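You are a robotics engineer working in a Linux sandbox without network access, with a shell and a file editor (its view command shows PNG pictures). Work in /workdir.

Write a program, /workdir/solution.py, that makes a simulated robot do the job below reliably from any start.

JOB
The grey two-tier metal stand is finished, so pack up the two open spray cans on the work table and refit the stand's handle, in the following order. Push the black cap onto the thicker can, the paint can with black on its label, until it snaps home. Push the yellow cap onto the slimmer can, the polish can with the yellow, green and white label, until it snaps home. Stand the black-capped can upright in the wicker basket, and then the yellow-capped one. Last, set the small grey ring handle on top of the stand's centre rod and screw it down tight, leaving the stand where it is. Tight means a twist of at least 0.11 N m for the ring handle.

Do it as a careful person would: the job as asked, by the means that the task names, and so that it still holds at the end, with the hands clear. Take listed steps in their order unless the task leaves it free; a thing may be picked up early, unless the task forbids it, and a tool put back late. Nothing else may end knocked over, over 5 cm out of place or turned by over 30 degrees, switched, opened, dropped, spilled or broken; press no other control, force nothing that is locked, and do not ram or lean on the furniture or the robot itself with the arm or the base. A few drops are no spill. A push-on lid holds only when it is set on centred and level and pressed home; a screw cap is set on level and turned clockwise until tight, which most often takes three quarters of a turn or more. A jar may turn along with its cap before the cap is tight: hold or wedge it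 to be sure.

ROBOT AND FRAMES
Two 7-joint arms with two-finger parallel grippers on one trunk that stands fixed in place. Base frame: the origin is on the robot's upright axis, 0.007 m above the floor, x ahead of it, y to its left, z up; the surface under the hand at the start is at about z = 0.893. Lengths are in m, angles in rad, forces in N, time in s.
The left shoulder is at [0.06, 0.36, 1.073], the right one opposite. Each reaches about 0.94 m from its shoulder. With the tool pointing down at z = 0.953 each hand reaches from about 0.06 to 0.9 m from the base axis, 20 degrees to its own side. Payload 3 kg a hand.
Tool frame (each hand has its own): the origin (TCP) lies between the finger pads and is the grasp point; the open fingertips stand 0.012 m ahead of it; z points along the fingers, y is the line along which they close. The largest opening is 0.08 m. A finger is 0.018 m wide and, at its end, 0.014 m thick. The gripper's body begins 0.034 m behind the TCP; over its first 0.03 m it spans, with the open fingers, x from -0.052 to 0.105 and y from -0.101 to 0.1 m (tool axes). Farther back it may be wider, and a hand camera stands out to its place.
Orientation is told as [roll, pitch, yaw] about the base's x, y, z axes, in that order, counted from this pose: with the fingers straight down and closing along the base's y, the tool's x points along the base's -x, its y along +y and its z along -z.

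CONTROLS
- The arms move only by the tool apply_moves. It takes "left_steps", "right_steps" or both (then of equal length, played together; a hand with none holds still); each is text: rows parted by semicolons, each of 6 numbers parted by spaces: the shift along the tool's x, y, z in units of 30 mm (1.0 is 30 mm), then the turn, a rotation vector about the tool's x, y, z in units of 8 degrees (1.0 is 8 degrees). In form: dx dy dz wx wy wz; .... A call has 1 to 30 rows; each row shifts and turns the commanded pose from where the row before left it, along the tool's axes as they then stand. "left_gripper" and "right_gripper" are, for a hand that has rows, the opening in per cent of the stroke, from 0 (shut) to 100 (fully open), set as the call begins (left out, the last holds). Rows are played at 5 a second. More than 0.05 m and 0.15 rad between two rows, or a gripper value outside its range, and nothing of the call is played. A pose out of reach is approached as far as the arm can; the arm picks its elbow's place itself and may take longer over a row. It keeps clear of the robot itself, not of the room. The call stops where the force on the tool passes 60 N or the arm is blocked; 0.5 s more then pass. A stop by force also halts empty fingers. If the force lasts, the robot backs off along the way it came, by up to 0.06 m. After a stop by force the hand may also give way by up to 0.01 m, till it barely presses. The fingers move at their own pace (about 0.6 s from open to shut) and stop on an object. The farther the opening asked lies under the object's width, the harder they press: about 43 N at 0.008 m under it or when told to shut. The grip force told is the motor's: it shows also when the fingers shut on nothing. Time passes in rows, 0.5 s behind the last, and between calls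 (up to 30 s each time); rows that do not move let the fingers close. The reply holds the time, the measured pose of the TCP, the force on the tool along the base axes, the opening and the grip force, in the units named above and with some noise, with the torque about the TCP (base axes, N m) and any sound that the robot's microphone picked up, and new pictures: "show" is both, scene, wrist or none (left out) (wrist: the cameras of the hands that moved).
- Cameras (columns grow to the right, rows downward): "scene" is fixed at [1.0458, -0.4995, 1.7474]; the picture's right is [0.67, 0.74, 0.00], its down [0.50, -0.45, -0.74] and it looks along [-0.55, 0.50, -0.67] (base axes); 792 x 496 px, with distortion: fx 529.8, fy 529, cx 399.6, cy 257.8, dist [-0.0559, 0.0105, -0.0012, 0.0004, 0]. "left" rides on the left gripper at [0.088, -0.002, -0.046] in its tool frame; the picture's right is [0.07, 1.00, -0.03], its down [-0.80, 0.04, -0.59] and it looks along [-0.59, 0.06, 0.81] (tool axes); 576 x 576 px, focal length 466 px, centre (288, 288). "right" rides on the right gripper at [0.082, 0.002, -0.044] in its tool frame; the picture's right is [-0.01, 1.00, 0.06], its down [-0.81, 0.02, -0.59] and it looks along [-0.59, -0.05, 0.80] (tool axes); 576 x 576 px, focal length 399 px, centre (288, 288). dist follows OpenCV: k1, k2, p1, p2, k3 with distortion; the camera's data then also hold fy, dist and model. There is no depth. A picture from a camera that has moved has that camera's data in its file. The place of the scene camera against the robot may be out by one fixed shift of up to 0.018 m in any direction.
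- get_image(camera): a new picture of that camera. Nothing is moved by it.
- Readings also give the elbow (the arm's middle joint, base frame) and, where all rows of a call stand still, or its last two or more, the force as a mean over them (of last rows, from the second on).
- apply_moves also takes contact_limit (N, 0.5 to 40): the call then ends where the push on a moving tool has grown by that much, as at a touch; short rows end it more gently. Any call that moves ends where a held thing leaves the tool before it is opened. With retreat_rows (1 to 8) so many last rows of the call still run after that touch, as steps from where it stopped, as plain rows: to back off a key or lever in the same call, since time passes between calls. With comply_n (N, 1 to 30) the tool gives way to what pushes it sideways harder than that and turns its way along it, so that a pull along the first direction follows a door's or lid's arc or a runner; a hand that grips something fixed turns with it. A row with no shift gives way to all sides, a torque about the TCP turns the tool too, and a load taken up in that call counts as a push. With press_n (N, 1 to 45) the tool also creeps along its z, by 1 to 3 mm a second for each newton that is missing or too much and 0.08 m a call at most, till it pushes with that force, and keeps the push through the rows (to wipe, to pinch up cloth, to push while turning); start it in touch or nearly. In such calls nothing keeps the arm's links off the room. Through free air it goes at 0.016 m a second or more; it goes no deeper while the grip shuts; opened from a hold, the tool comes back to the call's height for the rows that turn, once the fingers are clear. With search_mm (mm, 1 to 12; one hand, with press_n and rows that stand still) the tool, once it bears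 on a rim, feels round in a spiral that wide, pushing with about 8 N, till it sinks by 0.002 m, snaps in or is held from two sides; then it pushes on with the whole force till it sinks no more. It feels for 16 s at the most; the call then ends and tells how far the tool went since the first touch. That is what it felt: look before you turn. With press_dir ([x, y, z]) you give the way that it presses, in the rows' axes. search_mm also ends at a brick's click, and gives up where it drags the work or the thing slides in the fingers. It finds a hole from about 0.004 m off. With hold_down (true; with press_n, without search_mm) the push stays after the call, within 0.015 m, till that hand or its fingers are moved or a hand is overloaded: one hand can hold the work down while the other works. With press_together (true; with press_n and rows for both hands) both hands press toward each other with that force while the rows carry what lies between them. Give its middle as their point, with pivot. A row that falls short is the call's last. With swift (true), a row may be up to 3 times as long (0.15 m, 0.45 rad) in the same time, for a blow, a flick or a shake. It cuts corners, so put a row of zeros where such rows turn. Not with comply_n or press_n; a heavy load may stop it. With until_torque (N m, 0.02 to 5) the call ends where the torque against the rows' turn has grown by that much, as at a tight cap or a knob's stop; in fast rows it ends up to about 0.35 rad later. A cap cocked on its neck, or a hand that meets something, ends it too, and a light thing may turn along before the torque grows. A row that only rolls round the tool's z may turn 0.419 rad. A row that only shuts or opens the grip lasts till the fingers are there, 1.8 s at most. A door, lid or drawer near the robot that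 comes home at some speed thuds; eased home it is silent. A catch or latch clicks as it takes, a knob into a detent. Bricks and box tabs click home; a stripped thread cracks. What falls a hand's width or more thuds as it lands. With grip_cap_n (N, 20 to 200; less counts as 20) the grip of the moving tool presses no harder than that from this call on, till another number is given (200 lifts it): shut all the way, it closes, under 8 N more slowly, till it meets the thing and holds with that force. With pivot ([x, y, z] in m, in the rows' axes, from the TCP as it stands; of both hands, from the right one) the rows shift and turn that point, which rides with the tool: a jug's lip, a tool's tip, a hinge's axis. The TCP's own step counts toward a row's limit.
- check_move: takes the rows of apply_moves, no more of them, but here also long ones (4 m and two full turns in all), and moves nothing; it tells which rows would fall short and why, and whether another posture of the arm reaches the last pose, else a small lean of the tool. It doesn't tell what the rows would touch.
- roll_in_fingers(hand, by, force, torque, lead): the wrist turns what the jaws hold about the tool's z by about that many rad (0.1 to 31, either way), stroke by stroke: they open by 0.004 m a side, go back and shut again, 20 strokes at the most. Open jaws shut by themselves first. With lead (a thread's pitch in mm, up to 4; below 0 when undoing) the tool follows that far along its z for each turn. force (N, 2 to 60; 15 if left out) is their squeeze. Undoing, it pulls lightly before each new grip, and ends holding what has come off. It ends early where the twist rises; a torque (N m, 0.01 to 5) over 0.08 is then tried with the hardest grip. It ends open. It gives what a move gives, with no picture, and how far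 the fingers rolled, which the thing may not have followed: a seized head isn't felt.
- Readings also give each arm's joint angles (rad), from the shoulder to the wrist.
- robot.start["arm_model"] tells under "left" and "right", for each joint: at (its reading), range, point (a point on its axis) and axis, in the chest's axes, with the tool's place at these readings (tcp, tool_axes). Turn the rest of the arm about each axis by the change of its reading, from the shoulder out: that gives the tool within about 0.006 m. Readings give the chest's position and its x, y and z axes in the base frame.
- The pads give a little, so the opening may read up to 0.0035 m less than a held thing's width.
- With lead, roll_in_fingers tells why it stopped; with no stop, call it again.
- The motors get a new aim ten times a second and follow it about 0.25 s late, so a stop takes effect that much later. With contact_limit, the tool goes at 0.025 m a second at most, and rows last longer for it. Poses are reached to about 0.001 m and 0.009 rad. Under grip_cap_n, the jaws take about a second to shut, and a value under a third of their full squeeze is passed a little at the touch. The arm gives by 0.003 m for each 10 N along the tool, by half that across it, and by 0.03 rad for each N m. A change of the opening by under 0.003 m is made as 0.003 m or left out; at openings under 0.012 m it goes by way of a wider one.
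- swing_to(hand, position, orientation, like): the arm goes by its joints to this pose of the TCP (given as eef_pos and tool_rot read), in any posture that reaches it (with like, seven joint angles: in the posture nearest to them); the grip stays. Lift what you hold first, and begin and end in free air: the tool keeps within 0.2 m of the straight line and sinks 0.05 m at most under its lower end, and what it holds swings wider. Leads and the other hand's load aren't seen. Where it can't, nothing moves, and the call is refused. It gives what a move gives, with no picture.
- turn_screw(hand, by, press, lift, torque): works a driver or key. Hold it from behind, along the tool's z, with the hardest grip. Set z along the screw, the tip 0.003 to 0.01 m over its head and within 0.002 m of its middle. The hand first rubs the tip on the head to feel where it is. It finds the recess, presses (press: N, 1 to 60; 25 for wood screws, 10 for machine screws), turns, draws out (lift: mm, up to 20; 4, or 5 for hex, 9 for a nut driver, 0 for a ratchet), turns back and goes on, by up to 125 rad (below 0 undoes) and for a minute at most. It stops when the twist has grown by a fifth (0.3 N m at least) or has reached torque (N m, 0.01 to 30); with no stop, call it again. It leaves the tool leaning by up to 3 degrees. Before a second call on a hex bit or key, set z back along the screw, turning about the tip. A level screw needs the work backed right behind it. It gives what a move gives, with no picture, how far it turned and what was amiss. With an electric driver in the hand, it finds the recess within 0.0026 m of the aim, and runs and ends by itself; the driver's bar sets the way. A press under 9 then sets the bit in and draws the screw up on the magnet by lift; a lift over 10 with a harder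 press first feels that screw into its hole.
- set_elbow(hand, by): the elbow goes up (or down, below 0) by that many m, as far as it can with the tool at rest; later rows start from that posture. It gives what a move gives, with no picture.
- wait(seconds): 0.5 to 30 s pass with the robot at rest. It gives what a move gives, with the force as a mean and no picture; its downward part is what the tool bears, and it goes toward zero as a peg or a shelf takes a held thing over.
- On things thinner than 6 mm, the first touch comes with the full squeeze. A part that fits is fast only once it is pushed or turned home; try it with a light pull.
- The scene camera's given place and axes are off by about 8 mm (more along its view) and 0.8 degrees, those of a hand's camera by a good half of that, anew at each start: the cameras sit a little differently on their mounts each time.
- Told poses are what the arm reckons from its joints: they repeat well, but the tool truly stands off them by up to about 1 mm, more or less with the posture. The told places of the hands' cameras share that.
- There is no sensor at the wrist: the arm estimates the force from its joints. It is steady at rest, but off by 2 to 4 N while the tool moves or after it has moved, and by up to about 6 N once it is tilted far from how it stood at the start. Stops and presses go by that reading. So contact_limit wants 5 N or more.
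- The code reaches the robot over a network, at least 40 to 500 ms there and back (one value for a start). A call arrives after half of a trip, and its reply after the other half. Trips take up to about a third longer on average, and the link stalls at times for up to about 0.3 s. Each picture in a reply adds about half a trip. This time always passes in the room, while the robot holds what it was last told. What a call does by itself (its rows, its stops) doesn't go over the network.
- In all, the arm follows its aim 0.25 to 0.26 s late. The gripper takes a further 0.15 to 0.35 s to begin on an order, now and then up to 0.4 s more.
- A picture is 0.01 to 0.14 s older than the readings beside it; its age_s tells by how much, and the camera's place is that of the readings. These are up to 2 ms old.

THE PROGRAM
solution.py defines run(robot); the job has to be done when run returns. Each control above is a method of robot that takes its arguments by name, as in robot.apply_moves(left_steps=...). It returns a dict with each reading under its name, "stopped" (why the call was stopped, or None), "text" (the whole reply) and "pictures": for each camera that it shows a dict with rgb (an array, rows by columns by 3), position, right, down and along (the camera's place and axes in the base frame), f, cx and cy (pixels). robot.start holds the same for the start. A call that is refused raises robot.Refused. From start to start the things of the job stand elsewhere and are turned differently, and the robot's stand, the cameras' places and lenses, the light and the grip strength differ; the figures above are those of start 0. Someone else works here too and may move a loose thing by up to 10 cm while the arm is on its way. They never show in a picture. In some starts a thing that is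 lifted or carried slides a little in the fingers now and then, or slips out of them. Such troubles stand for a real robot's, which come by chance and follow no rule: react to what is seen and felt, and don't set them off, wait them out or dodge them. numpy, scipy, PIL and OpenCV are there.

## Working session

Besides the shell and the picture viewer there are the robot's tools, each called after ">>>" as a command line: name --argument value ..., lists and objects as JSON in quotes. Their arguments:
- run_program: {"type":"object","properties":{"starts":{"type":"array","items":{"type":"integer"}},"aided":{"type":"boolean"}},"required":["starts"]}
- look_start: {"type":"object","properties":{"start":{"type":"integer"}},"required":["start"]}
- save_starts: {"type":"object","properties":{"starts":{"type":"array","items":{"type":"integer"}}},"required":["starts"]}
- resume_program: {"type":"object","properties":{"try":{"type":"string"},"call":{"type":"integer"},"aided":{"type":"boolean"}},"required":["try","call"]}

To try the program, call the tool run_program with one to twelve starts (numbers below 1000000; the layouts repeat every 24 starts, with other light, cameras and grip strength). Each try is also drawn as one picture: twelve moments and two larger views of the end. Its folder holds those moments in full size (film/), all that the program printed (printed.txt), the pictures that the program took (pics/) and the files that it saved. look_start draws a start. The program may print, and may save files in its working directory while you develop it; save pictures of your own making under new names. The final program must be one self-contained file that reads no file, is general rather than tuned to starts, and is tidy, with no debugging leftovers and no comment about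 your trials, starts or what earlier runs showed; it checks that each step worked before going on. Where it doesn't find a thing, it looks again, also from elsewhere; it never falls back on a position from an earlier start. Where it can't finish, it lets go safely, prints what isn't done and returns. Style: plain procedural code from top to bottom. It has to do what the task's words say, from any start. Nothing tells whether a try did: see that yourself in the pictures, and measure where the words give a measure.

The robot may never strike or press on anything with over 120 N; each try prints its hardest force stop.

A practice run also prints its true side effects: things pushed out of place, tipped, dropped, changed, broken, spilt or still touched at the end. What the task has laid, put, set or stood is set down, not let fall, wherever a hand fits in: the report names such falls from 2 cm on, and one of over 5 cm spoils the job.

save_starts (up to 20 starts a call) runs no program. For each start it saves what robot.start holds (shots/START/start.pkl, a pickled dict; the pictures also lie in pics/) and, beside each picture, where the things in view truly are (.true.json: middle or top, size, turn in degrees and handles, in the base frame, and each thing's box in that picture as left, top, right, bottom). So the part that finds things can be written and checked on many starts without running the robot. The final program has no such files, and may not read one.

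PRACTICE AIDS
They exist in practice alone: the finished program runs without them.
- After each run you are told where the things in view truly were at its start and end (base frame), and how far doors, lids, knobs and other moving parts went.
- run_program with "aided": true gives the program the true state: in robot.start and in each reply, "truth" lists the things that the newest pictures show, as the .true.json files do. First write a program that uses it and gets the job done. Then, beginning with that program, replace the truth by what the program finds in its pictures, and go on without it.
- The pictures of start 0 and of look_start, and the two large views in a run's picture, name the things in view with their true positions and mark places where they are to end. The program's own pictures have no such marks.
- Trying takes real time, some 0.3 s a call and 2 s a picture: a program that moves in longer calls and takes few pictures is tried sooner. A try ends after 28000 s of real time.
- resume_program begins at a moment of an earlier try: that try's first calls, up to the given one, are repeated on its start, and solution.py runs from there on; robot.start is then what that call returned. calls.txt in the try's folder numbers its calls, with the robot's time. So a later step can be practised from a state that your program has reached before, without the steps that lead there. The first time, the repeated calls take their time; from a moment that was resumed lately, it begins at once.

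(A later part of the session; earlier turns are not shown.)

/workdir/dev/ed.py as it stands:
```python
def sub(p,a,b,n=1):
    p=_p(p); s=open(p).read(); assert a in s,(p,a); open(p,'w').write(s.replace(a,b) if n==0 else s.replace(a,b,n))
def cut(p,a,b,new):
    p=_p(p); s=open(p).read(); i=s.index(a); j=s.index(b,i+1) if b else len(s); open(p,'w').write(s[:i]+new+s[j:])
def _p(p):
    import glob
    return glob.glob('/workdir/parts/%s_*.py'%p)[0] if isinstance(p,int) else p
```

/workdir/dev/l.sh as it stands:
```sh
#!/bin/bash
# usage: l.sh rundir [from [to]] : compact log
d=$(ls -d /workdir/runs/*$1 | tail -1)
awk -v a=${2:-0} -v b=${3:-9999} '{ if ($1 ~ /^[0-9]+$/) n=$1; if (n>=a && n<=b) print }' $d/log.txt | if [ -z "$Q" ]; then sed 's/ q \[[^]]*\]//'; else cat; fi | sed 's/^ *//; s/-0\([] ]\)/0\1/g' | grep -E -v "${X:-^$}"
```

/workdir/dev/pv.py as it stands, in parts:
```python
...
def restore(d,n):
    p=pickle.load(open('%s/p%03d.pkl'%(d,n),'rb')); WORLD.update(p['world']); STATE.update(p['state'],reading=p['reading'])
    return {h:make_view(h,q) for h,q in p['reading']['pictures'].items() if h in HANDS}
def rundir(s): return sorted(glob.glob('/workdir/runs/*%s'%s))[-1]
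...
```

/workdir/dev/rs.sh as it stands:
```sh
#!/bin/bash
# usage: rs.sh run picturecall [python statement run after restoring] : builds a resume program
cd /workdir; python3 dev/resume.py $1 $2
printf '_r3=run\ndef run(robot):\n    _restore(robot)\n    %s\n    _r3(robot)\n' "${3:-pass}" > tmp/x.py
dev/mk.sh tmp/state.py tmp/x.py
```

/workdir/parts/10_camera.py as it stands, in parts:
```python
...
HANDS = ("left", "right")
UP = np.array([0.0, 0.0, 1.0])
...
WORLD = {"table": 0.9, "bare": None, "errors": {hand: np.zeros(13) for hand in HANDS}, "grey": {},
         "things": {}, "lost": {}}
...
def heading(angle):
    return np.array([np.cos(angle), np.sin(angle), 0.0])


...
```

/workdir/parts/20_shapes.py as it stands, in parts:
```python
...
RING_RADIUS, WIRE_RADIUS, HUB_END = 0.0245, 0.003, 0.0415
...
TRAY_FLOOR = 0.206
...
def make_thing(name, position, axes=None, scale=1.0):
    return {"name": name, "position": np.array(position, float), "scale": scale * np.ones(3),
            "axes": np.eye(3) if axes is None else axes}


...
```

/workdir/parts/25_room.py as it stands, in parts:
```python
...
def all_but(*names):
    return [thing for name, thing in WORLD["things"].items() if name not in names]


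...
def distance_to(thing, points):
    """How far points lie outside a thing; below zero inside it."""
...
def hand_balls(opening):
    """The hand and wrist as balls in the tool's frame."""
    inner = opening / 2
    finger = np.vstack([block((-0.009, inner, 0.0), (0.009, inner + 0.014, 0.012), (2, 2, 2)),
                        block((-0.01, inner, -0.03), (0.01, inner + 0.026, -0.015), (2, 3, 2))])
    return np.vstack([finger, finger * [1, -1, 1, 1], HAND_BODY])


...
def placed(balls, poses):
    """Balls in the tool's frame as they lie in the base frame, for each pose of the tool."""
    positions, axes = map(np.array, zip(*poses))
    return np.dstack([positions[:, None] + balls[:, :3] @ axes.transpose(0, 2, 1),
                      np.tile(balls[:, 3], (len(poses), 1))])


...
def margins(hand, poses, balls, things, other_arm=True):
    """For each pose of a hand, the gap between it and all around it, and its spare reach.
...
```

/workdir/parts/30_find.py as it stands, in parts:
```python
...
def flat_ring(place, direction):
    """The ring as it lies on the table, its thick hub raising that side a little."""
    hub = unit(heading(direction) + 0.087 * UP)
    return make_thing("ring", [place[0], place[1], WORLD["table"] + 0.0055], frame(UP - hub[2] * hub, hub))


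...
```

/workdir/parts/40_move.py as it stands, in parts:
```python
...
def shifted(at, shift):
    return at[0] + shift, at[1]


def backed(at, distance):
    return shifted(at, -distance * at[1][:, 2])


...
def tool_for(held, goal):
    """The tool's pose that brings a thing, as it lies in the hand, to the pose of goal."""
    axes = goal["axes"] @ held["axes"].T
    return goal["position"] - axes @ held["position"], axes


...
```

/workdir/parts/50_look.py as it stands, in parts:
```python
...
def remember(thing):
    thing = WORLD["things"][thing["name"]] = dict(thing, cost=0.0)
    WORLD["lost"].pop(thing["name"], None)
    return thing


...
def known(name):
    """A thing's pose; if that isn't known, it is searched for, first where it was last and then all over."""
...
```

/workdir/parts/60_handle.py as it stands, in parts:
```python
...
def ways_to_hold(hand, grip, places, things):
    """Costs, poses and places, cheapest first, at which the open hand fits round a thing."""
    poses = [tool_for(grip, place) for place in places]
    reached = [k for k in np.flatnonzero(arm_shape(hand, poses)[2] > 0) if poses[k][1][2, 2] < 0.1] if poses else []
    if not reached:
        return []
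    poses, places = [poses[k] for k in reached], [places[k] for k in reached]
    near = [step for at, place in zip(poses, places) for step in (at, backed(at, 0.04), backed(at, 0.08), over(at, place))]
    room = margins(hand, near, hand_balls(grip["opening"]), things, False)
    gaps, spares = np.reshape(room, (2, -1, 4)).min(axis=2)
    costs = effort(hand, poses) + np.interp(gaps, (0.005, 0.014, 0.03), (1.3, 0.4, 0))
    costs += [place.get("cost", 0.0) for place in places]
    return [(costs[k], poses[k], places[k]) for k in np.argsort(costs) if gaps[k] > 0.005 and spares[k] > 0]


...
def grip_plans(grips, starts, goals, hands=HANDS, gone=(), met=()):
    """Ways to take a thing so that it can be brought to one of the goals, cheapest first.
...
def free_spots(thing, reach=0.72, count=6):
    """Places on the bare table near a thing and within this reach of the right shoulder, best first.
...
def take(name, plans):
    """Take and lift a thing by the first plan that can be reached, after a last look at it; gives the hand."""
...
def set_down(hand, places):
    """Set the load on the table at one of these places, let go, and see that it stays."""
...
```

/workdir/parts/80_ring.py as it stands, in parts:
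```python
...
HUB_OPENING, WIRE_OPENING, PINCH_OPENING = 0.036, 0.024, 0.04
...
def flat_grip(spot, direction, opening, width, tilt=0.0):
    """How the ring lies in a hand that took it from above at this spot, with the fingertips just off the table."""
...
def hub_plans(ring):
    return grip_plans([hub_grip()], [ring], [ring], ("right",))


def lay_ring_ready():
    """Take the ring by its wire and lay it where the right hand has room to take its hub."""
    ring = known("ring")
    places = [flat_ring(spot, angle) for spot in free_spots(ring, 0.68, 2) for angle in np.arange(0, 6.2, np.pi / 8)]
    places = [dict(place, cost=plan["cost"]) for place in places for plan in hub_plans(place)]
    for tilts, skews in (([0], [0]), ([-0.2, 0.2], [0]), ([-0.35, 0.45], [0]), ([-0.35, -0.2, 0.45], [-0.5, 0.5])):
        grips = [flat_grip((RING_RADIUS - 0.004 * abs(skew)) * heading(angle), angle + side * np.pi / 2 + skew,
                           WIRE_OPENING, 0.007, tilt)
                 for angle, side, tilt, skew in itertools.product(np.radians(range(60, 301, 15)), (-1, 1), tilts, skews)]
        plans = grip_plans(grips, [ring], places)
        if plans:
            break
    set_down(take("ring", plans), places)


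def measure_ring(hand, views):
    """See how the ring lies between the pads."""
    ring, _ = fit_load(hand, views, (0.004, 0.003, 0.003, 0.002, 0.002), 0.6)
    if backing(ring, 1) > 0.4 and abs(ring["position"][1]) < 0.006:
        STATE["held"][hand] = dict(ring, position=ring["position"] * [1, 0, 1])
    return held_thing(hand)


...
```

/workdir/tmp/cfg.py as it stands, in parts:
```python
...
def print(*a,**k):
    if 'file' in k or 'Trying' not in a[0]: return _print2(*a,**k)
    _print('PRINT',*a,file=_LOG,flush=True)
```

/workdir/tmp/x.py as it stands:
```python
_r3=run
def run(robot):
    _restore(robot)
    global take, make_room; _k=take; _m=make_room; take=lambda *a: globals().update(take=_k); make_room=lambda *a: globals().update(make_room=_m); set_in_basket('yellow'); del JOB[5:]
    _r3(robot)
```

```bash
cd /workdir && cat dev/pv.py dev/t_pack.py | head -80; dev/l.sh 052_start134 | tail -30; cat parts/90_job.py
```

```text
# usage: pv.py rundir cols scale call[:hand] ...   draws the pictures of those calls with the outlines of the known things
from data import *
def restore(d,n):
    p=pickle.load(open('%s/p%03d.pkl'%(d,n),'rb')); WORLD.update(p['world']); STATE.update(p['state'],reading=p['reading'])
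    return {h:make_view(h,q) for h,q in p['reading']['pictures'].items() if h in HANDS}
def rundir(s): return sorted(glob.glob('/workdir/runs/*%s'%s))[-1]
def over(v,things,tag=''):
    im=np.ascontiguousarray(v['rgb'][...,::-1]); im=np.clip(im*min(2.5,110/im.mean()),0,255).astype(np.uint8)
    cv2.drawContours(im,cv2.findContours((v['open']<0.5).astype(np.uint8),cv2.RETR_LIST,cv2.CHAIN_APPROX_NONE)[0],-1,(0,255,0),1)
    for th in things:
        for q in outline(th,v)[1]: cv2.circle(im,tuple(q.round().astype(int).tolist()),2,(0,0,255),-1)
    im=np.ascontiguousarray(im[::-1,::-1]); cv2.putText(im,tag,(5,565),0,0.9,(0,255,0),2); return im
if __name__=='__main__':
    ims=[]; d=rundir(sys.argv[1])
    for a in sys.argv[4:]:
        if 'start' in a: d=rundir(a); continue
        n,_,hh=a.partition(':')
        for h,v in restore(d,int(n)).items():
            if h.startswith(hh): ims.append(over(v,list(WORLD['things'].values())+[held_thing(k) for k in STATE['held']],a+h[0]))
    mont(ims,'/workdir/tmp/a.png',int(sys.argv[2]),float(sys.argv[3]))
from t_plan import *
def first(p): return d(p[0]) if p else 'NONE'
S=[]; AT={}
def ftake(name,plans):
    S.append('%s:%s'%(name[0]+name[-3:],first(plans))); 
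    if not plans: raise RuntimeError
    h=plans[0]['hand']; AT[h]=plans[0]['pose']
    STATE['held'][h]=plans[0]['grip']; del WORLD['things'][name]; return h
def fset(h,pl):
    g=STATE['held'].pop(h); w=ways_to_hold(h,g,pl,all_but()); c=carrying_costs(h,[AT[h]],w)[0]; at=w[c.argmin()][1]
    th=remember(from_frame(g,at)); S.append('->'+str(np.round(th['position'][:2],2))+' tw%.1f>%.1f b%.1f>%.1f'%tuple(np.ravel(arm_shape(h,[AT[h],at])[1][:2])))
data.take=ftake; data.set_down=fset
def seq():
    TH=WORLD['things']
    for c in('black','yellow'):
        STATE['held'].pop(fetch_cap(c)); remember(dict(TH.pop(c+' can'),name=c+' capped can'))
    for c in('black','yellow'):
        name=c+' capped can'; S.append('|')
        ftake(name, make_room(lambda: packing_plans(known(name)), name, 4.8))
        fset('right',basket_places(STATE['held']['right']))
    S.append('| hub '+first(hub_plans(TH['ring'])))
    if not any(plan["cost"] < 2.0 for plan in hub_plans(known("ring"))): lay_ring_ready()
    STATE['held']={'right':hub_grip()}; m=meeting_places(); STATE['held']={}; S.append('meet%d %s'%(len(m),m[0][0]-UP*WORLD['table']))
if __name__=='__main__':
  for i in eval(sys.argv[1]):
    T=world(i); S.clear(); t=time.time(); STATE.setdefault('done',set())
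    try: seq()
    except RuntimeError: pass
    print('%2d'%i,*S,'%.1fs'%(time.time()-t),flush=True)
take ring
PRINT Trying again, since no hand can get at the ring.
take ring
PRINT Trying again, since no hand can get at the ring.
take ring
PRINT Trying again, since no hand can get at the ring.
take ring
PRINT Trying again, since no hand can get at the ring.
take ring
PRINT Trying again, since no hand can get at the ring.
take ring
PRINT Trying again, since no hand can get at the ring.
take ring
PRINT Trying again, since no hand can get at the ring.
take ring
PRINT Trying again, since no hand can get at the ring.
take ring
PRINT Trying again, since no hand can get at the ring.
take ring
PRINT Trying again, since no hand can get at the ring.
take ring
PRINT Trying again, since no hand can get at the ring.
take ring
PRINT Trying again, since no hand can get at the ring.
take ring
PRINT Trying again, since no hand can get at the ring.
20 t622 go<go_by_stages<travel l [341 414 1396] [0 0 0] F [0 0 0] Tz-0.05 w40.0
PRINT Not done: set the ring handle on the stand's rod.
PRINT Not done: screw the ring handle down tight.
cpu 38
# ---------------------------------------------------------------- the job

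def put_aside(hand):
    """Set what the hand holds on a free spot of the table."""
    if thing_balls(held_thing(hand))[:, 2].min() < WORLD["table"] + slack(hand):
        rise(hand, 0.025)
    load = held_thing(hand)
    spots = free_spots(dict(load, position=np.append(load["position"][:2], WORLD["table"])), count=3)
    if load["name"] == "ring":
        flat = [flat_ring(spot, angle) for spot in spots for angle in np.arange(0, 6.2, np.pi / 8)]
        on_hub = [dict(ring, position=ring["position"] + UP * 0.04, axes=ring["axes"] @ turn([0, 1.3, 0]), cost=3.0)
                  for ring in flat]
        set_down(hand, flat + on_hub)
    else:
        otherwise = [dict(place, cost=place["cost"] + 3) for lean in (np.pi / 2, np.arccos(0.9999 * load["axes"][2, 2]))
                     for place in sum(resting_places(load, spots, lean, 18), []) if lean > 0.3]
        set_down(hand, upright_places(load, spots) + otherwise)


def let_go_safely():
    """Set down what the hands still hold, if need be right where they are, and bring them clear."""
    for hand in HANDS:
        for step in (put_aside, lower_and_let_go, park):
            if hand in STATE["held"] or step is park:
                try:
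                    step(hand)
                except (RuntimeError, LookupError, STATE["robot"].Refused) as trouble:
                    print("While clearing the %s hand: %s." % (hand, trouble))


# The parts of the job in their order: name, what it asks, and the step that does it with its arguments.
JOB = [("look", "find the things on the table", first_look),
       ("black cap", "push the black cap onto the paint can", cap_can, "black"),
       ("yellow cap", "push the yellow cap onto the polish can", cap_can, "yellow"),
       ("black can", "stand the black-capped can in the basket", pack_can, "black"),
       ("yellow can", "stand the yellow-capped can in the basket", pack_can, "yellow"),
       ("ring", "set the ring handle on the stand's rod", set_ring_on),
       ("tight", "screw the ring handle down tight", screw_ring)]


def parts_left():
    return [part for part in JOB if part[0] not in STATE["done"]]


def clear_hands(part):
    """Put aside what the hands hold. A cap or the pinched ring that this part needs is kept for two more tries."""
    for hand, load in list(STATE["held"].items()):
        load["kept"] = load.get("kept", 0) + 1
        needed = load["name"] == part and (part.endswith("cap") or load["opening"] == PINCH_OPENING)
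        if load["kept"] > 5:
            lower_and_let_go(hand)
        elif load["kept"] > 2 or not needed:
            put_aside(hand)


def run(robot):
    STATE.update(robot=robot, reading=robot.start)
    STATE["model"] = {hand: {key: np.array(value) for key, value in robot.start["arm_model"][hand].items()}
                      for hand in HANDS}
    tries = []
    while parts_left() and tries.count(parts_left()[0]) < 16:
        tries.append(parts_left()[0])
        name, _, step, *arguments = tries[-1]
        try:
            clear_hands(name)
            step(*arguments)
        except (RuntimeError, robot.Refused) as trouble:
            print("Trying again, since %s." % trouble)
        except (LookupError, ValueError) as trouble:
            print("Giving up, since %s." % trouble)
            break
    let_go_safely()
    for part in parts_left():
        print("Not done: %s." % part[1])
```

```bash
cd /workdir/dev && cat > t_tray.py <<'E'
from t_pack import *
from pv import restore,rundir
import glob
dd=rundir('052_start134'); print(sorted(glob.glob(dd+'/p*.pkl')))
restore(dd,int(sorted(glob.glob(dd+'/p0*.pkl'))[-1][-7:-4]))
print({k:np.round(v['position'],3) for k,v in WORLD['things'].items()}, WORLD['table'])
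st=known('stand')
ring=make_thing('ring',[0.673,0.328,st['position'][2]+TRAY_FLOOR*st['scale'][2]+0.004],flat_ring((0,0),np.arctan2(-.94,-.33))['axes'])
print(flat_ring((0,0),0.0))
remember(ring)
res=[]
for t in (0,-.2,.2,-.35,.45):
  for k in (0,-.5,.5):
    for a in np.radians(np.arange(60,301,15)):
      for s in (-1,1):
        g=flat_grip((RING_RADIUS-0.004*abs(k))*heading(a),a+s*np.pi/2+k,WIRE_OPENING,0.007,t)
        at=tool_for(g,ring)
        for h in HANDS:
            near=[at,backed(at,.04),backed(at,.08),shifted(at,UP*.02)]
            gaps,sp=margins(h,near,hand_balls(WIRE_OPENING),all_but('ring'),False)
            B=placed(hand_balls(WIRE_OPENING),[at])[0]; dist=distance_to(st,B[:,:3])-B[:,3]
            res.append((min(gaps.min(),sp.min()),h,t,k,np.degrees(a),s,gaps.min(),sp.min(),hand_balls(WIRE_OPENING)[dist.argmin()].round(3).tolist(),dist.min()))
res.sort(key=lambda r:-r[0])
for r in res[:12]: print(r)
E
python t_tray.py; grep -n "def in_tray" -A22 ../parts/30_find.py; grep -n "def flat_ring" -A8 ../parts/*.py
```

```text
['/workdir/runs/052_start134/p003.pkl', '/workdir/runs/052_start134/p006.pkl', '/workdir/runs/052_start134/p009.pkl', '/workdir/runs/052_start134/p012.pkl', '/workdir/runs/052_start134/p015.pkl', '/workdir/runs/052_start134/p018.pkl']
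{'basket': array([ 0.621, -0.651,  0.915]), 'stand': array([0.643, 0.297, 0.896]), 'tin': array([0.938, 0.016, 0.896]), 'black capped can': array([ 0.667, -0.592,  0.915]), 'yellow capped can': array([ 0.599, -0.681,  0.927])} 0.8964029843455134
{'name': 'ring', 'position': array([0.    , 0.    , 0.9019]), 'scale': array([1., 1., 1.]), 'axes': array([[ 0.9962,  0.    , -0.0867],
       [ 0.    ,  1.    ,  0.    ],
       [ 0.0867, -0.    ,  0.9962]])}
(np.float64(0.0034482554828985275), 'left', -0.2, -0.5, np.float64(255.00000000000003), -1, np.float64(0.0034482554828985275), np.float64(0.06294622195565136), [0.01, -0.038, -0.015, 0.0], np.float64(0.0034482554828985275))
(np.float64(0.0029223167469622034), 'left', -0.35, 0, np.float64(255.00000000000003), -1, np.float64(0.0029223167469622034), np.float64(0.06049072304756076), [0.016, -0.031, -0.043, 0.009], np.float64(0.0029223167469622034))
(np.float64(0.0029223167469622034), 'left', -0.35, 0.5, np.float64(239.99999999999997), -1, np.float64(0.0029223167469622034), np.float64(0.07602233750485876), [0.016, -0.031, -0.043, 0.009], np.float64(0.0029223167469622034))
(np.float64(0.0029223167469622034), 'left', -0.35, 0.5, np.float64(255.00000000000003), -1, np.float64(0.0029223167469622034), np.float64(0.10501324946026769), [0.016, -0.062, -0.043, 0.009], np.float64(0.0029223167469622034))
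(np.float64(0.0029157475084832275), 'left', 0, 0, np.float64(239.99999999999997), 1, np.float64(0.0029157475084832275), np.float64(0.1122446429124695), [-0.01, 0.038, -0.015, 0.0], np.float64(0.0029157475084832275))
(np.float64(0.0028657021525091662), 'left', 0, 0, np.float64(239.99999999999997), -1, np.float64(0.0028657021525091662), np.float64(0.10759225481234189), [-0.04, 0.0, -0.055, 0.02], np.float64(0.0028657021525091662))
(np.float64(0.0027803712444413216), 'left', 0, -0.5, np.float64(270.0), 1, np.float64(0.0027803712444413216), np.float64(0.11399620546393203), [0.016, -0.016, -0.064, 0.009], np.float64(0.0027803712444413216))
(np.float64(0.002608155504239821), 'left', -0.2, 0.5, np.float64(225.0), -1, np.float64(0.002608155504239821), np.float64(0.0730322472640621), [0.01, -0.038, -0.015, 0.0], np.float64(0.002608155504239821))
(np.float64(0.0023070421299211837), 'left', 0.2, -0.5, np.float64(255.00000000000003), 1, np.float64(0.0023070421299211837), np.float64(0.06294622195565136), [-0.04, 0.0, -0.055, 0.02], np.float64(0.0023070421299211837))
(np.float64(0.0022949893129261927), 'left', -0.35, -0.5, np.float64(270.0), -1, np.float64(0.0022949893129261927), np.float64(0.044324508426000775), [-0.04, 0.0, -0.055, 0.02], np.float64(0.0022949893129261927))
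(np.float64(0.00178757410953973), 'left', -0.35, 0, np.float64(59.99999999999999), 1, np.float64(0.00178757410953973), np.float64(0.012022467261819436), [0.01, 0.038, -0.03, 0.0], np.float64(0.00178757410953973))
(np.float64(0.0017678583246789614), 'left', -0.35, -0.5, np.float64(255.00000000000003), -1, np.float64(0.0017678583246789614), np.float64(0.026917729853502492), [0.01, -0.038, -0.03, 0.0], np.float64(0.0017678583246789614))
../parts/30_find.py:104:def flat_ring(place, direction):
../parts/30_find.py-105-    """The ring as it lies on the table, its thick hub raising that side a little."""
../parts/30_find.py-106-    hub = unit(heading(direction) + 0.087 * UP)
../parts/30_find.py-107-    return make_thing("ring", [place[0], place[1], WORLD["table"] + 0.0055], frame(UP - hub[2] * hub, hub))
../parts/30_find.py-108-
../parts/30_find.py-109-
../parts/30_find.py-110-def toppled(thing, place, lean, direction):
../parts/30_find.py-111-    """A can or cap on the table with its middle over a place, leaning by an angle toward a direction."""
../parts/30_find.py-112-    axes, half = turn(UP * direction) @ turn([0, lean, 0]), size_of(thing, "height") / 2
```

```bash
cd /workdir/dev && cat > e_.py <<'E'
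from ed import *
sub(60,'''    return [(costs[k], poses[k], places[k]) for k in np.argsort(costs) if gaps[k] > 0.005 and spares[k] > 0]''',
'''    fits = (gaps > grip.get("room", 0.005)) & (spares > 0)
    return [(costs[k], poses[k], places[k]) for k in np.argsort(costs) if fits[k]]''')
cut(80,'def lay_ring_ready():','def measure_ring(hand, views):','''def wire_plans(ring, places):
    """Plans to take the ring by its wire: square from above if it can be, else leaning, askew or with little room."""
    for tilts, skews, room in (([0], [0], 0.005), ([-0.2, 0.2], [0], 0.005), ([-0.35, 0.45], [0], 0.005),
                               ([-0.35, -0.2, 0.45], [-0.5, 0.5], 0.005),
                               ([-0.35, -0.2, 0, 0.2, 0.45, 0.7], [-0.5, 0, 0.5], 0.001)):
        ways = itertools.product(np.radians(range(60, 301, 15)), (-np.pi / 2, np.pi / 2), tilts, skews)
        grips = [flat_grip((RING_RADIUS - 0.004 * abs(skew)) * heading(angle), angle + side + skew, WIRE_OPENING, 0.007,
                           tilt) for angle, side, tilt, skew in ways]
        plans = grip_plans([dict(grip, room=room) for grip in grips], [ring], places)
        if plans:
            break
    return plans


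def lay_ring_ready():
    """Take the ring by its wire and lay it where the right hand has room to take its hub."""
    ring = known("ring")
    places = [flat_ring(spot, angle) for spot in free_spots(ring, 0.68, 2) for angle in np.arange(0, 6.2, np.pi / 8)]
    places = [dict(place, cost=plan["cost"]) for place in places for plan in hub_plans(place)]
    set_down(take("ring", wire_plans(ring, places)), places)


''')
E
python e_.py; cd ..; sed -n 20,55p parts/80_ring.py; dev/rs.sh 049_start134 239
```

```text
def hub_plans(ring):
    return grip_plans([hub_grip()], [ring], [ring], ("right",))


def wire_plans(ring, places):
    """Plans to take the ring by its wire: square from above if it can be, else leaning, askew or with little room."""
    for tilts, skews, room in (([0], [0], 0.005), ([-0.2, 0.2], [0], 0.005), ([-0.35, 0.45], [0], 0.005),
                               ([-0.35, -0.2, 0.45], [-0.5, 0.5], 0.005),
                               ([-0.35, -0.2, 0, 0.2, 0.45, 0.7], [-0.5, 0, 0.5], 0.001)):
        ways = itertools.product(np.radians(range(60, 301, 15)), (-np.pi / 2, np.pi / 2), tilts, skews)
        grips = [flat_grip((RING_RADIUS - 0.004 * abs(skew)) * heading(angle), angle + side + skew, WIRE_OPENING, 0.007,
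                           tilt) for angle, side, tilt, skew in ways]
        plans = grip_plans([dict(grip, room=room) for grip in grips], [ring], places)
        if plans:
            break
    return plans


def lay_ring_ready():
    """Take the ring by its wire and lay it where the right hand has room to take its hub."""
    ring = known("ring")
    places = [flat_ring(spot, angle) for spot in free_spots(ring, 0.68, 2) for angle in np.arange(0, 6.2, np.pi / 8)]
    places = [dict(place, cost=plan["cost"]) for place in places for plan in hub_plans(place)]
    set_down(take("ring", wire_plans(ring, places)), places)


def measure_ring(hand, views):
    """See how the ring lies between the pads."""
    ring, _ = fit_load(hand, views, (0.004, 0.003, 0.003, 0.002, 0.002), 0.6)
    if backing(ring, 1) > 0.4 and abs(ring["position"][1]) < 0.006:
        STATE["held"][hand] = dict(ring, position=ring["position"] * [1, 0, 1])
    return held_thing(hand)
```

>>> resume_program --try "049_start134" --call 239

```text
start 134: the program ran to its end; ended at 902 s after 151 calls; force stops 0; side effects: none; picture: runs/056_start134/film.png
truly, at the start (base frame, m): spray can middle [0.972, -0.248, 0.986], turned -48.0 degrees; furniture polish can middle [0.809, 0.014, 0.997], turned 105.0 degrees; wicker basket top [0.62, -0.65, 0.924], turned 86.0 degrees; two-tier stand middle [0.643, 0.297, 1.047], turned -5.0 degrees
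truly, at the end (base frame, m): spray can middle [0.67, -0.585, 1.005], turned 35.0 degrees; furniture polish can middle [0.604, -0.672, 1.028], turned 71.0 degrees; wicker basket top [0.62, -0.65, 0.924], turned 86.0 degrees; two-tier stand middle [0.647, 0.295, 1.047], turned -5.0 degrees; ring handle middle [0.647, 0.295, 1.232], turned 138.0 degrees
Trying again, since the ring lies another way round.
Trying again, since the ring is not where it should be.
Trying again, since the ring lies another way round.
Trying again, since the ring lies another way round.
```

```bash
cd /workdir && dev/l.sh 056_start134 | head -110 | cut -c1-170
```

```text
2 t562 go<go_by_stages<travel l [514 439 1280] [5 1 -59] F [-1 0 -1] Tz-0.07 w40.0
3 t562 look<look_round<known l [514 439 1281] [5 1 -59] F [-1 0 -1] Tz-0.08 w40.0
5 t566 go<go_by_stages<travel l [527 307 1268] [-2 10 -3] F [0 1 -2] Tz-0.09 w40.0
6 t566 look<look_round<known l [527 307 1268] [-2 10 -3] F [0 1 -2] Tz-0.08 w40.0
8 t569 go<go_by_stages<travel l [503 168 1280] [5 1 32] F [-1 1 0] Tz-0.08 w40.0
9 t570 look<look_round<known l [503 168 1280] [5 1 32] F [-1 1 0] Tz-0.06 w40.0
remember: ring [673 327 1108] m0.55 s1.000  
take ring l c1.9 t-11 l c1.9 t0
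10 t584 set_fingers<take<take l [503 168 1280] [5 1 32] F [-1 1 0] Tz-0.05 w80.0
12 t587 go<go_by_stages<travel l [672 348 1201] [0 11 26] F [-2 0 -1] Tz-0.06 w80.0
13 t588 look<take<take l [672 348 1201] [0 11 26] F [-1 0 -1] Tz-0.09 w80.0
remember: ring [672 328 1108] m0.68 s1.000  
PRINT Trying again, since the ring lies another way round.
take ring l c1.9 t0 l c1.9 t0
15 t593 go<go_by_stages<travel l [678 306 1201] [0 0 46] F [-1 0 0] Tz0.02 w80.0
16 t594 look<take<take l [679 307 1201] [0 0 46] F [-1 0 0] Tz0.02 w80.0
backing: ring 0.37 
PRINT Trying again, since the ring is not where it should be.
18 t598 go<go_by_stages<travel l [534 461 1281] [6 1 -58] F [0 0 0] Tz-0.02 w80.0
19 t599 look<look_round<known l [534 461 1281] [6 1 -57] F [0 0 0] Tz-0.05 w80.0
21 t602 go<go_by_stages<travel l [556 329 1267] [-1 10 -2] F [-1 1 0] Tz0.04 w80.0
22 t603 look<look_round<known l [556 330 1267] [-1 10 -2] F [-1 1 0] Tz0.04 w80.0
24 t606 go<go_by_stages<travel l [540 189 1280] [6 1 32] F [0 -1 1] Tz-0.02 w80.0
25 t607 look<look_round<known l [540 189 1280] [6 1 32] F [0 -1 1] Tz-0.02 w80.0
27 t623 go<go_by_stages<travel l [586 348 1304] [5 1 -58] F [0 0 0] Tz-0.05 w80.0
28 t624 look<look_round<known l [586 348 1304] [5 1 -58] F [0 0 0] Tz-0.05 w80.0
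30 t627 go<go_by_stages<travel l [610 298 1293] [-2 10 -3] F [-2 1 -1] Tz0.00 w80.0
31 t628 look<look_round<known l [610 298 1293] [-2 10 -3] F [-2 2 -1] Tz0.00 w80.0
33 t631 go<go_by_stages<travel l [593 241 1305] [5 1 32] F [0 0 0] Tz-0.12 w80.0
34 t631 look<look_round<known l [593 241 1305] [5 1 31] F [0 1 0] Tz-0.12 w80.0
remember: ring [673 328 1108] m0.73 s1.000  
take ring l c1.8 t-11 l c1.9 t-0
36 t648 go<go_by_stages<travel l [671 348 1201] [0 11 27] F [-1 1 0] Tz-0.08 w80.0
37 t649 look<take<take l [671 348 1201] [0 11 27] F [-1 1 0] Tz-0.07 w80.0
remember: ring [673 328 1108] m0.70 s1.000  
PRINT Trying again, since the ring lies another way round.
take ring l c1.9 t-11 l c1.9 t0
39 t656 go<go_by_stages<travel l [688 297 1201] [0 12 -31] F [-1 0 -1] Tz-0.05 w80.0
40 t657 look<take<take l [688 297 1200] [0 12 -31] F [-1 0 -1] Tz-0.04 w80.0
remember: ring [672 328 1108] m0.57 s1.000  
PRINT Trying again, since the ring lies another way round.
take ring l c1.8 t0 l c1.9 t-11
42 t664 go<go_by_stages<travel l [693 313 1200] [0 0 -124] F [0 0 -1] Tz-0.07 w80.0
43 t665 look<take<take l [694 313 1200] [0 0 -124] F [0 0 -1] Tz-0.07 w80.0
remember: ring [672 328 1108] m0.71 s1.000  
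44 t666 go<take<take l [692 314 1187] [0 0 -124] F [0 -1 -1] Tz-0.02 w24.2
45 t670 take<take<lay_ring_ready l [694 314 1116] [0 0 -124] F [0 -1 0] Tz-0.03 w24.2
46 t671 set_fingers<take<take l [693 314 1116] [0 0 -124] F [0 -1 0] Tz-0.03 w7.1
47 t673 go<take<take l [689 314 1130] [0 0 -124] F [0 0 -1] Tz0.01 w7.1
49 t679 go<go_by_stages<travel l [610 25 929] [0 0 -128] F [-1 0 0] Tz-0.05 w7.1
50 t680 touch_down<set_down<lay_ring_ready l [608 25 922] [0 0 -127] F [0 0 -1] Tz0.06 w7.1
51 t682 touch_down<set_down<lay_ring_ready l [608 25 913] [0 0 -127] F [-1 0 -1] Tz0.09 w7.1 STOP 8 (left hand): touch
52 t683 check_load<touch_down<set_down l [608 25 913] [0 0 -127] F [-1 0 -1] Tz0.09 w7.1
remember: ring [588 40 905] m-1.00 s1.000  
53 t684 set_fingers<let_go<set_down l [608 26 913] [0 0 -127] F [-1 0 0] Tz0.07 w24.2
54 t686 let_go<set_down<lay_ring_ready l [608 26 934] [0 0 -127] F [-1 0 -1] Tz-0.04 w24.2
55 t687 let_go<set_down<lay_ring_ready l [608 26 994] [0 0 -127] F [-1 0 -1] Tz0.00 w24.2
remember: ring [589 40 902] m-1.00 s1.000  
56 t688 look<set_down<lay_ring_ready l [608 26 993] [0 0 -127] F [-1 0 -1] Tz-0.04 w24.2
remember: ring [590 40 902] m0.86 s1.000  
take ring r c0.2 t0
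58 t695 go<go_by_stages<travel l [412 244 1249] [0 0 0] F [0 0 0] Tz-0.04 w24.2
59 t697 go<go_by_stages<travel l [341 413 1398] [0 0 0] F [-1 1 -1] Tz-0.04 w24.2
60 t698 set_fingers<take<take r [339 -415 1396] [0 0 0] F [-1 0 0] Tz0.03 w79.7
62 t702 go<go_by_stages<travel r [576 4 996] [0 0 69] F [-1 0 0] Tz0.08 w79.7
63 t703 look<take<take r [576 4 996] [0 0 69] F [-1 0 0] Tz0.05 w79.7
remember: ring [590 40 902] m0.90 s1.000  
64 t704 go<take<take r [576 4 981] [0 0 69] F [-1 0 2] Tz0.21 w35.7
65 t708 take<take<set_ring_on r [577 5 911] [0 0 69] F [-2 -1 2] Tz0.01 w35.7
66 t709 set_fingers<take<take r [576 5 911] [0 0 69] F [-1 -1 2] Tz-0.02 w14.6
67 t710 go<take<take r [572 2 925] [0 0 69] F [-1 -1 -1] Tz0.11 w14.6
69 t713 go<go_by_stages<travel r [550 -149 1098] [0 -45 90] F [-3 1 0] Tz-0.18 w14.9
70 t714 set_fingers<hand_over<set_ring_on l [341 413 1397] [0 0 0] F [-1 0 0] Tz-0.04 w40.0
71 t715 raise_elbow<travel<hand_over l [341 413 1397] [0 0 0] F [-1 0 0] Tz-0.05 w40.0 left hand out of reach, approached as far as the arm can: row 1
73 t722 go<go_by_stages<travel l [534 20 1182] [0 -25 -91] F [1 0 -1] Tz-0.13 w40.0
74 t729 go<go_by_stages<travel l [534 21 1182] [47 -8 -173] F [0 0 0] Tz-0.11 w40.0
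75 t730 go<go_by_stages<travel l [550 9 1147] [50 0 180] F [1 0 -2] Tz-0.18 w40.0
76 t731 look<hand_over<set_ring_on l [551 10 1147] [50 0 180] F [1 0 -1] Tz-0.18 w40.0
77 t732 go<hand_over<set_ring_on l [550 -31 1189] [50 0 180] F [1 0 -1] Tz-0.20 w40.0
78 t733 look<hand_over<set_ring_on l [550 -31 1189] [50 0 180] F [1 -1 -1] Tz-0.17 w40.0
measure_ring: [-37.4 0.0 8.3] sup [0.49 0.47] | ring [550 -116 1118] m-1.00 s1.000  (1.8s)
79 t736 go<hand_over<set_ring_on l [551 -70 1156] [50 0 180] F [1 0 -1] Tz-0.23 w40.0
80 t738 go<hand_over<set_ring_on l [550 -101 1131] [50 0 180] F [1 0 0] Tz-0.28 w40.0
81 t740 set_fingers<hand_over<set_ring_on l [550 -100 1131] [50 0 180] F [2 0 0] Tz-0.05 w6.5
82 t741 set_fingers<let_go<hand_over r [550 -149 1098] [0 -45 90] F [-2 1 0] Tz-0.06 w36.0
83 t742 let_go<hand_over<set_ring_on r [549 -163 1112] [0 -45 90] F [-2 0 2] Tz-0.18 w36.0
84 t744 let_go<hand_over<set_ring_on r [550 -220 1169] [0 -45 90] F [-2 0 0] Tz-0.29 w36.0
85 t745 look<hand_over<set_ring_on r [549 -220 1169] [0 -45 90] F [-2 0 0] Tz-0.29 w36.0
measure_ring: [0.2 -0.0 20.0] sup [0.55 0.76] | ring [550 -116 1118] m-1.00 s1.000  
87 t752 go<go_by_stages<travel l [592 89 1271] [19 -25 -130] F [0 0 0] Tz-0.11 w6.2
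88 t758 go<go_by_stages<travel l [642 297 1288] [0 0 -41] F [0 1 -1] Tz-0.06 w6.2
90 t762 go<go_by_stages<travel r [532 125 1351] [-21 -36 75] F [-1 0 2] Tz-0.02 w36.0
91 t762 look<look_at_rod<start_thread r [532 126 1351] [-21 -37 76] F [-2 0 1] Tz0.03 w36.0
remember: stand [643 297 896] m0.92 s1.000  
measure_ring: [-0.5 0.0 19.7] sup [0.47 0.75] | ring [643 297 1267] m-1.00 s1.000  
92 t764 go<start_thread<set_ring_on l [642 297 1270] [0 0 -41] F [-1 0 -2] Tz0.07 w6.2
93 t767 touch_down<start_thread<set_ring_on l [642 298 1260] [-1 0 -41] F [-1 0 -1] Tz-0.06 w6.2 STOP 9 (left hand): touch
94 t768 check_load<touch_down<start_thread l [642 298 1260] [-1 0 -41] F [-1 -1 -1] Tz-0.06 w6.2
95 t769 press<start_thread<set_ring_on l [642 298 1260] [0 0 -41] F [1 -1 11] Tz-0.06 w6.2
96 t773 press<start_thread<set_ring_on l [643 298 1260] [0 0 -116] F [-2 1 11] Tz-0.05 w6.2
97 t774 press<start_thread<set_ring_on l [643 298 1260] [-1 0 -116] F [-2 1 2] Tz-0.07 w6.2
98 t775 thread_holds<start_thread<set_ring_on l [643 298 1260] [-1 0 -116] F [-2 1 2] Tz-0.07 w6.2
99 t776 look<thread_holds<start_thread r [532 126 1351] [-21 -37 76] F [-2 0 2] Tz0.15 w36.0
100 t777 thread_holds<start_thread<set_ring_on l [644 298 1263] [-1 0 -116] F [0 -1 -7] Tz0.00 w6.2
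101 t778 look<thread_holds<start_thread r [533 126 1351] [-21 -37 76] F [-2 -1 2] Tz0.13 w36.0
102 t779 thread_holds<start_thread<set_ring_on l [643 298 1260] [0 0 -116] F [0 -1 -5] Tz-0.06 w6.2
thread_holds: True 
remember: ring [643 298 1241] m-1.00 s1.000  
103 t781 set_fingers<start_thread<set_ring_on l [643 298 1262] [0 0 -116] F [0 0 -1] Tz0.04 w80.0
104 t784 screw_ring l [643 298 1239] [0 0 -26] F [-1 1 0] Tz-0.05 w80.0
```

```bash
cd /workdir && cat parts/50_look.py
```

```text
# ---------------------------------------------------------------- looking

# Poses high above the table from which the two cameras see all of it: x, y, height, lean ahead, spin.
SURVEY = {"left": [(0.36, 0.4, 0.52, -0.1, 0.0), (0.5, 0.44, 0.52, 0.0, -1.2), (0.66, 0.32, 0.49, 0.7, -3.0),
                   (0.6, 0.12, 0.48, 0.3, -0.8), (0.42, 0.05, 0.48, 0.0, 0.9)],
          "right": [(0.4, -0.1, 0.48, 0.0, 0.7), (0.6, -0.55, 0.5, 0.35, 1.5), (0.64, -0.36, 0.48, 0.75, 2.9),
                    (0.4, -0.52, 0.52, -0.1, 0.0), (0.46, -0.26, 0.5, -0.15, -0.8)]}


def high_pose(x, y, height, lean, spin):
    return np.array([x, y, WORLD["table"] + height]), oriented([0, -lean, 0], spin)


def park(hand):
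    """Bring the hand up beside its shoulder, and the arm into its usual posture."""
    rest = high_pose(0.34, 1.15 * shoulder(hand)[1], 0.5, 0.0, 0.0)
    if np.linalg.norm(pose(hand)[0] - rest[0]) > 0.02:
        travel(hand, [[rest]])
    if np.abs(read(hand, "joint angles")[[2, 4]]).max() > 0.3:
        act("swing_to", hand=hand, position=read(hand, "eef_pos").tolist(),
            orientation=read(hand, "tool_rot").tolist(), like=[0, -0.3, 0, 1.6, 0, 1.9, 0])


def look(*hands):
    """Views from these hands as they stand, at rest."""
    pictures = play({hand: still(1) for hand in hands}, show="wrist")["pictures"]
    return [make_view(hand, pictures[hand]) for hand in hands]


def unhidden(view, thing):
    """The view without the pixels where its own hand's load or the other arm hides a thing."""
    view = dict(view, open=view["open"].copy())
    if view["hand"] in STATE["held"] and view["hand"] != holder(thing["name"]):
        load = held_thing(view["hand"])
        points = whole_outline(load, view)[0]
        cover(view, to_base(load, points + 0.002 * unit(points - points.mean(axis=0))))
    for *middle, radius in arm_balls(other_hand(view["hand"])):
        away, depth = np.linalg.norm(middle - view["position"]), (middle - view["position"]) @ view["axes"][:, 2]
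        if away < np.linalg.norm(middle_of(thing) - view["position"]) and depth > 0.5 * away:
            centre = project(view, np.array(middle)).astype(int).tolist()
            cv2.circle(view["open"], centre, int(view["f"] * (radius + 0.003) / depth), 0.0, -1)
    return view


def hidden_share(hand, eye, targets):
    """The share of these points that the other arm or a thing hides from eye."""
    lines = eye + (targets - eye) * np.linspace(0.1, 1 - 0.05 / np.linalg.norm(targets[0] - eye), 25)[:, None, None]
    balls = arm_balls(other_hand(hand))
    gaps = [distance_to(thing, lines) for thing in all_but()]
    gaps.append((np.linalg.norm(lines[:, :, None] - balls[:, :3], axis=-1) - balls[:, 3]).min(axis=2))
    return np.mean(np.min(gaps, axis=(0, 1)) < 0.005)


def point_camera(hand, target, eyes, tall=0.0):
    """Bring the camera to the handiest of these places from which it sees a target of this height."""
    rolls, targets = np.arange(0.1, 6.3, np.pi / 6), target + np.outer(np.linspace(-0.5, 0.5, 7), UP * tall)
    poses = [tool_for(STATE["mount"][hand], {"position": eye, "axes": frame(target - eye, heading(roll))})
             for eye in eyes for roll in rolls]
    gaps, spares = margins(hand, poses, loaded_hand(hand), all_but())
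    costs = np.repeat([3 * hidden_share(hand, eye, targets) + 2 * np.linalg.norm(eye - target) for eye in eyes], 12)
    costs += effort(hand, poses) + [np.linalg.norm(at[0] - pose(hand)[0]) for at in poses]
    travel(hand, [[poses[k]] for k in np.argsort(costs) if gaps[k] > 0.04 and spares[k] > 0.005])


def watch(hand, target, distances, slopes):
    """Both hands' views, after bringing the other hand's camera to see target from the side if it can."""
    towards = bearing(shoulder(other_hand(hand)) - target)
    eyes = [target + away * unit(heading(towards + angle) + slope * UP)
            for angle in (-0.7, -0.35, 0.0, 0.35, 0.7) for away in distances for slope in slopes]
    with contextlib.suppress(RuntimeError):
        point_camera(other_hand(hand), target, eyes, 0.2)
    return look(*HANDS)


def survey():
    """Views of the whole table from both hands."""
    views = []
    for stops in zip(SURVEY["left"], SURVEY["right"]):
        rows = {hand: rows_through(hand, [high_pose(*stop)], 0.04, 0.14) + still(1) for hand, stop in zip(HANDS, stops)}
        reply = play(rows, show="wrist")
        if reply["stopped"]:
            raise RuntimeError("the look round the table was stopped: %s" % reply["stopped"])
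        views += [make_view(hand, reply["pictures"][hand]) for hand in HANDS]
    return views


def remember(thing):
    thing = WORLD["things"][thing["name"]] = dict(thing, cost=0.0)
    WORLD["lost"].pop(thing["name"], None)
    return thing


def lose(name):
    WORLD["lost"][name] = WORLD["things"].pop(name)


def candidates(name, views, area):
    """Where the views seem to show a thing. It may have fallen over, and the ring into the stand's top tray."""
    if name == "ring":
        stand = name in WORLD["lost"] and WORLD["things"].get("stand")
        return find_ring(views, area) + (find_ring(views, around(stand["position"], 0.07), True) if stand else [])
    sized = [thing for thing in [*WORLD["lost"].values(), *all_but()] if thing["name"].split()[0] == name.split()[0]]
    scale = sized[0]["scale"] if sized else 1.0 if name == "stand" else None
    found = find_standing(name, views, area, scale)
    if "colour" in SHAPES[name] and not (found and found[0]["merit"] > (0.85 if WORLD["lost"] else 0.55)):
        thing = make_thing(name, np.zeros(3), scale=scale if sized else 1.0)
        found += find_fallen(thing, views, area) + (find_leaning(thing, views, area) if "capped" in name else [])
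    return found


def seek(name, views, area=WORK_AREA):
    """Look for a thing in these views, and remember it if it is there."""
    found = [find_basket(views)] if name == "basket" else candidates(name, views, area)
    cap = name.replace("capped can", "cap")
    if cap != name and cap not in STATE["done"]:
        found += candidates(name.replace("capped ", ""), views, area)
    found = [thing for thing in found if thing and thing["merit"] > 0.55]
    if not found:
        return
    best = max(found, key=lambda thing: thing["merit"])
    remember(right_way_round(best, views))
    if best["name"] != name:
        WORLD["lost"][cap] = dict(WORLD["lost"].pop(name), name=cap)
        raise RuntimeError("the %s has come off its can" % cap)


def first_look():
    """Measure the table and the cameras, and find the things of the job and the paint tin."""
    views = look(*HANDS) + survey()
    if not calibrate(views):
        raise RuntimeError("the table's height could not be measured")
    for view in views[-2:]:
        STATE["mount"][view["hand"]] = in_frame({key: view[key] for key in ("position", "axes")}, pose(view["hand"]))
    names = ("basket", "stand", "tin", "yellow can", "black can", "yellow cap", "black cap", "ring")
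    for name in names:
        seek(name, views)
    for name in names:
        if name != "tin":
            known(name)
    STATE["done"].add("look")


def refit(thing, views):
    """The thing fitted anew near its known pose, or None if the views don't show it there."""
    reaches = (0.003, 0.002, 0.002, 0.0015) if thing["name"] == "ring" else (0.005, 0.004, 0.003, 0.002)
    fitted = fit_outline(thing, [unhidden(view, thing) for view in views], SLIDE + SPIN, reaches)
    fitted["merit"] = backing(fitted, 1)
    return fitted if fitted["merit"] > (0.6 if thing["name"] == "stand" else 0.4) else None


def confirm(name, views):
    """See that a thing is where it is thought to be, or give up the step."""
    thing = refit(known(name), views)
    if not thing:
        lose(name)
        raise RuntimeError("the %s is not where it should be" % name)
    if np.sum(remember(right_way_round(thing, views))["axes"] * thing["axes"]) < 2.85:
        raise RuntimeError("the %s lies another way round" % name)
    return known(name)


def look_round(middle):
    """Views of a place from high up on several sides, by the nearer of the free hands."""
    hand = min(HANDS, key=lambda side: np.linalg.norm(shoulder(side) - middle) + 9 * (side in STATE["held"]))
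    for side in HANDS:
        if side not in STATE["held"] and pose(side)[0][2] < WORLD["table"] + 0.3:
            rise(side, WORLD["table"] + 0.33 - pose(side)[0][2])
    if other_hand(hand) not in STATE["held"]:
        park(other_hand(hand))
    towards, share, views = bearing(shoulder(hand) - middle), 1 - 2 * (middle[2] - WORLD["table"]), []
    for sideways in (-0.2, 0.0, 0.2):
        eyes = [middle + share * (heading(towards) * nearer + heading(towards + np.pi / 2) * sideways + UP * height)
                for nearer in (0.2, 0.3, 0.42) for height in (0.44, 0.5)]
        with contextlib.suppress(RuntimeError):
            point_camera(hand, middle + UP * 0.05 * share, eyes)
            views += look(hand)
    return views


def known(name):
    """A thing's pose; if that isn't known, it is searched for, first where it was last and then all over."""
    places = [(0.62, -0.15, 0), (0.62, 0.2, 0), (0.85, 0.0, 0), (0.85, -0.35, 0), (0.6, -0.55, 0), (0.7, 0.4, 0)]
    if name in WORLD["lost"]:
        last = WORLD["lost"][name]["position"] * [1, 1, 0]
        if name == "ring":
            places.append((*known("stand")["position"][:2], TRAY_FLOOR))
        places = sorted([last] + places, key=lambda place: np.linalg.norm((place - last)[:2]))
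    for place in places + [(0.48, 0.0, 0), (0.48, 0.4, 0), (0.95, 0.25, 0), (0.9, -0.6, 0)]:
        if name in WORLD["things"]:
            break
        views = look_round(place + UP * WORLD["table"])
        if views:
            seek(name, views, around(place, 0.28))
    if name not in WORLD["things"]:
        raise LookupError("the %s was not found" % name)
    return WORLD["things"][name]


def measure_basket():
    """Look down into the basket from over its corners, which shows how it leans; gives these views."""
    basket = known("basket")
    middle, views = to_base(basket, UP * 0.12), []
    park("left")
    for corner in ((1, 1), (1, -1), (-1, -1), (-1, 1)):
        offset = basket["axes"] @ np.append(np.multiply(corner, 0.1), 0)
        inward = heading(bearing(shoulder("right") - middle))
        eyes = [middle + offset + UP * height + inward * nearer for height in (0.34, 0.4) for nearer in (0.03, 0.08)]
        point_camera("right", middle, eyes)
        views += look("right")
    basket = fit_basket(basket, views, ()) if "fresh" in basket else None
    if not basket or basket["merit"] < 0.75:
        basket = find_basket(views)
    if not basket or np.linalg.norm(to_base(basket, UP * 0.12) - middle) > 0.15:
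        lose("basket")
        raise RuntimeError("the basket is not where it should be")
    remember(dict(basket, fresh=True))
    return views
```

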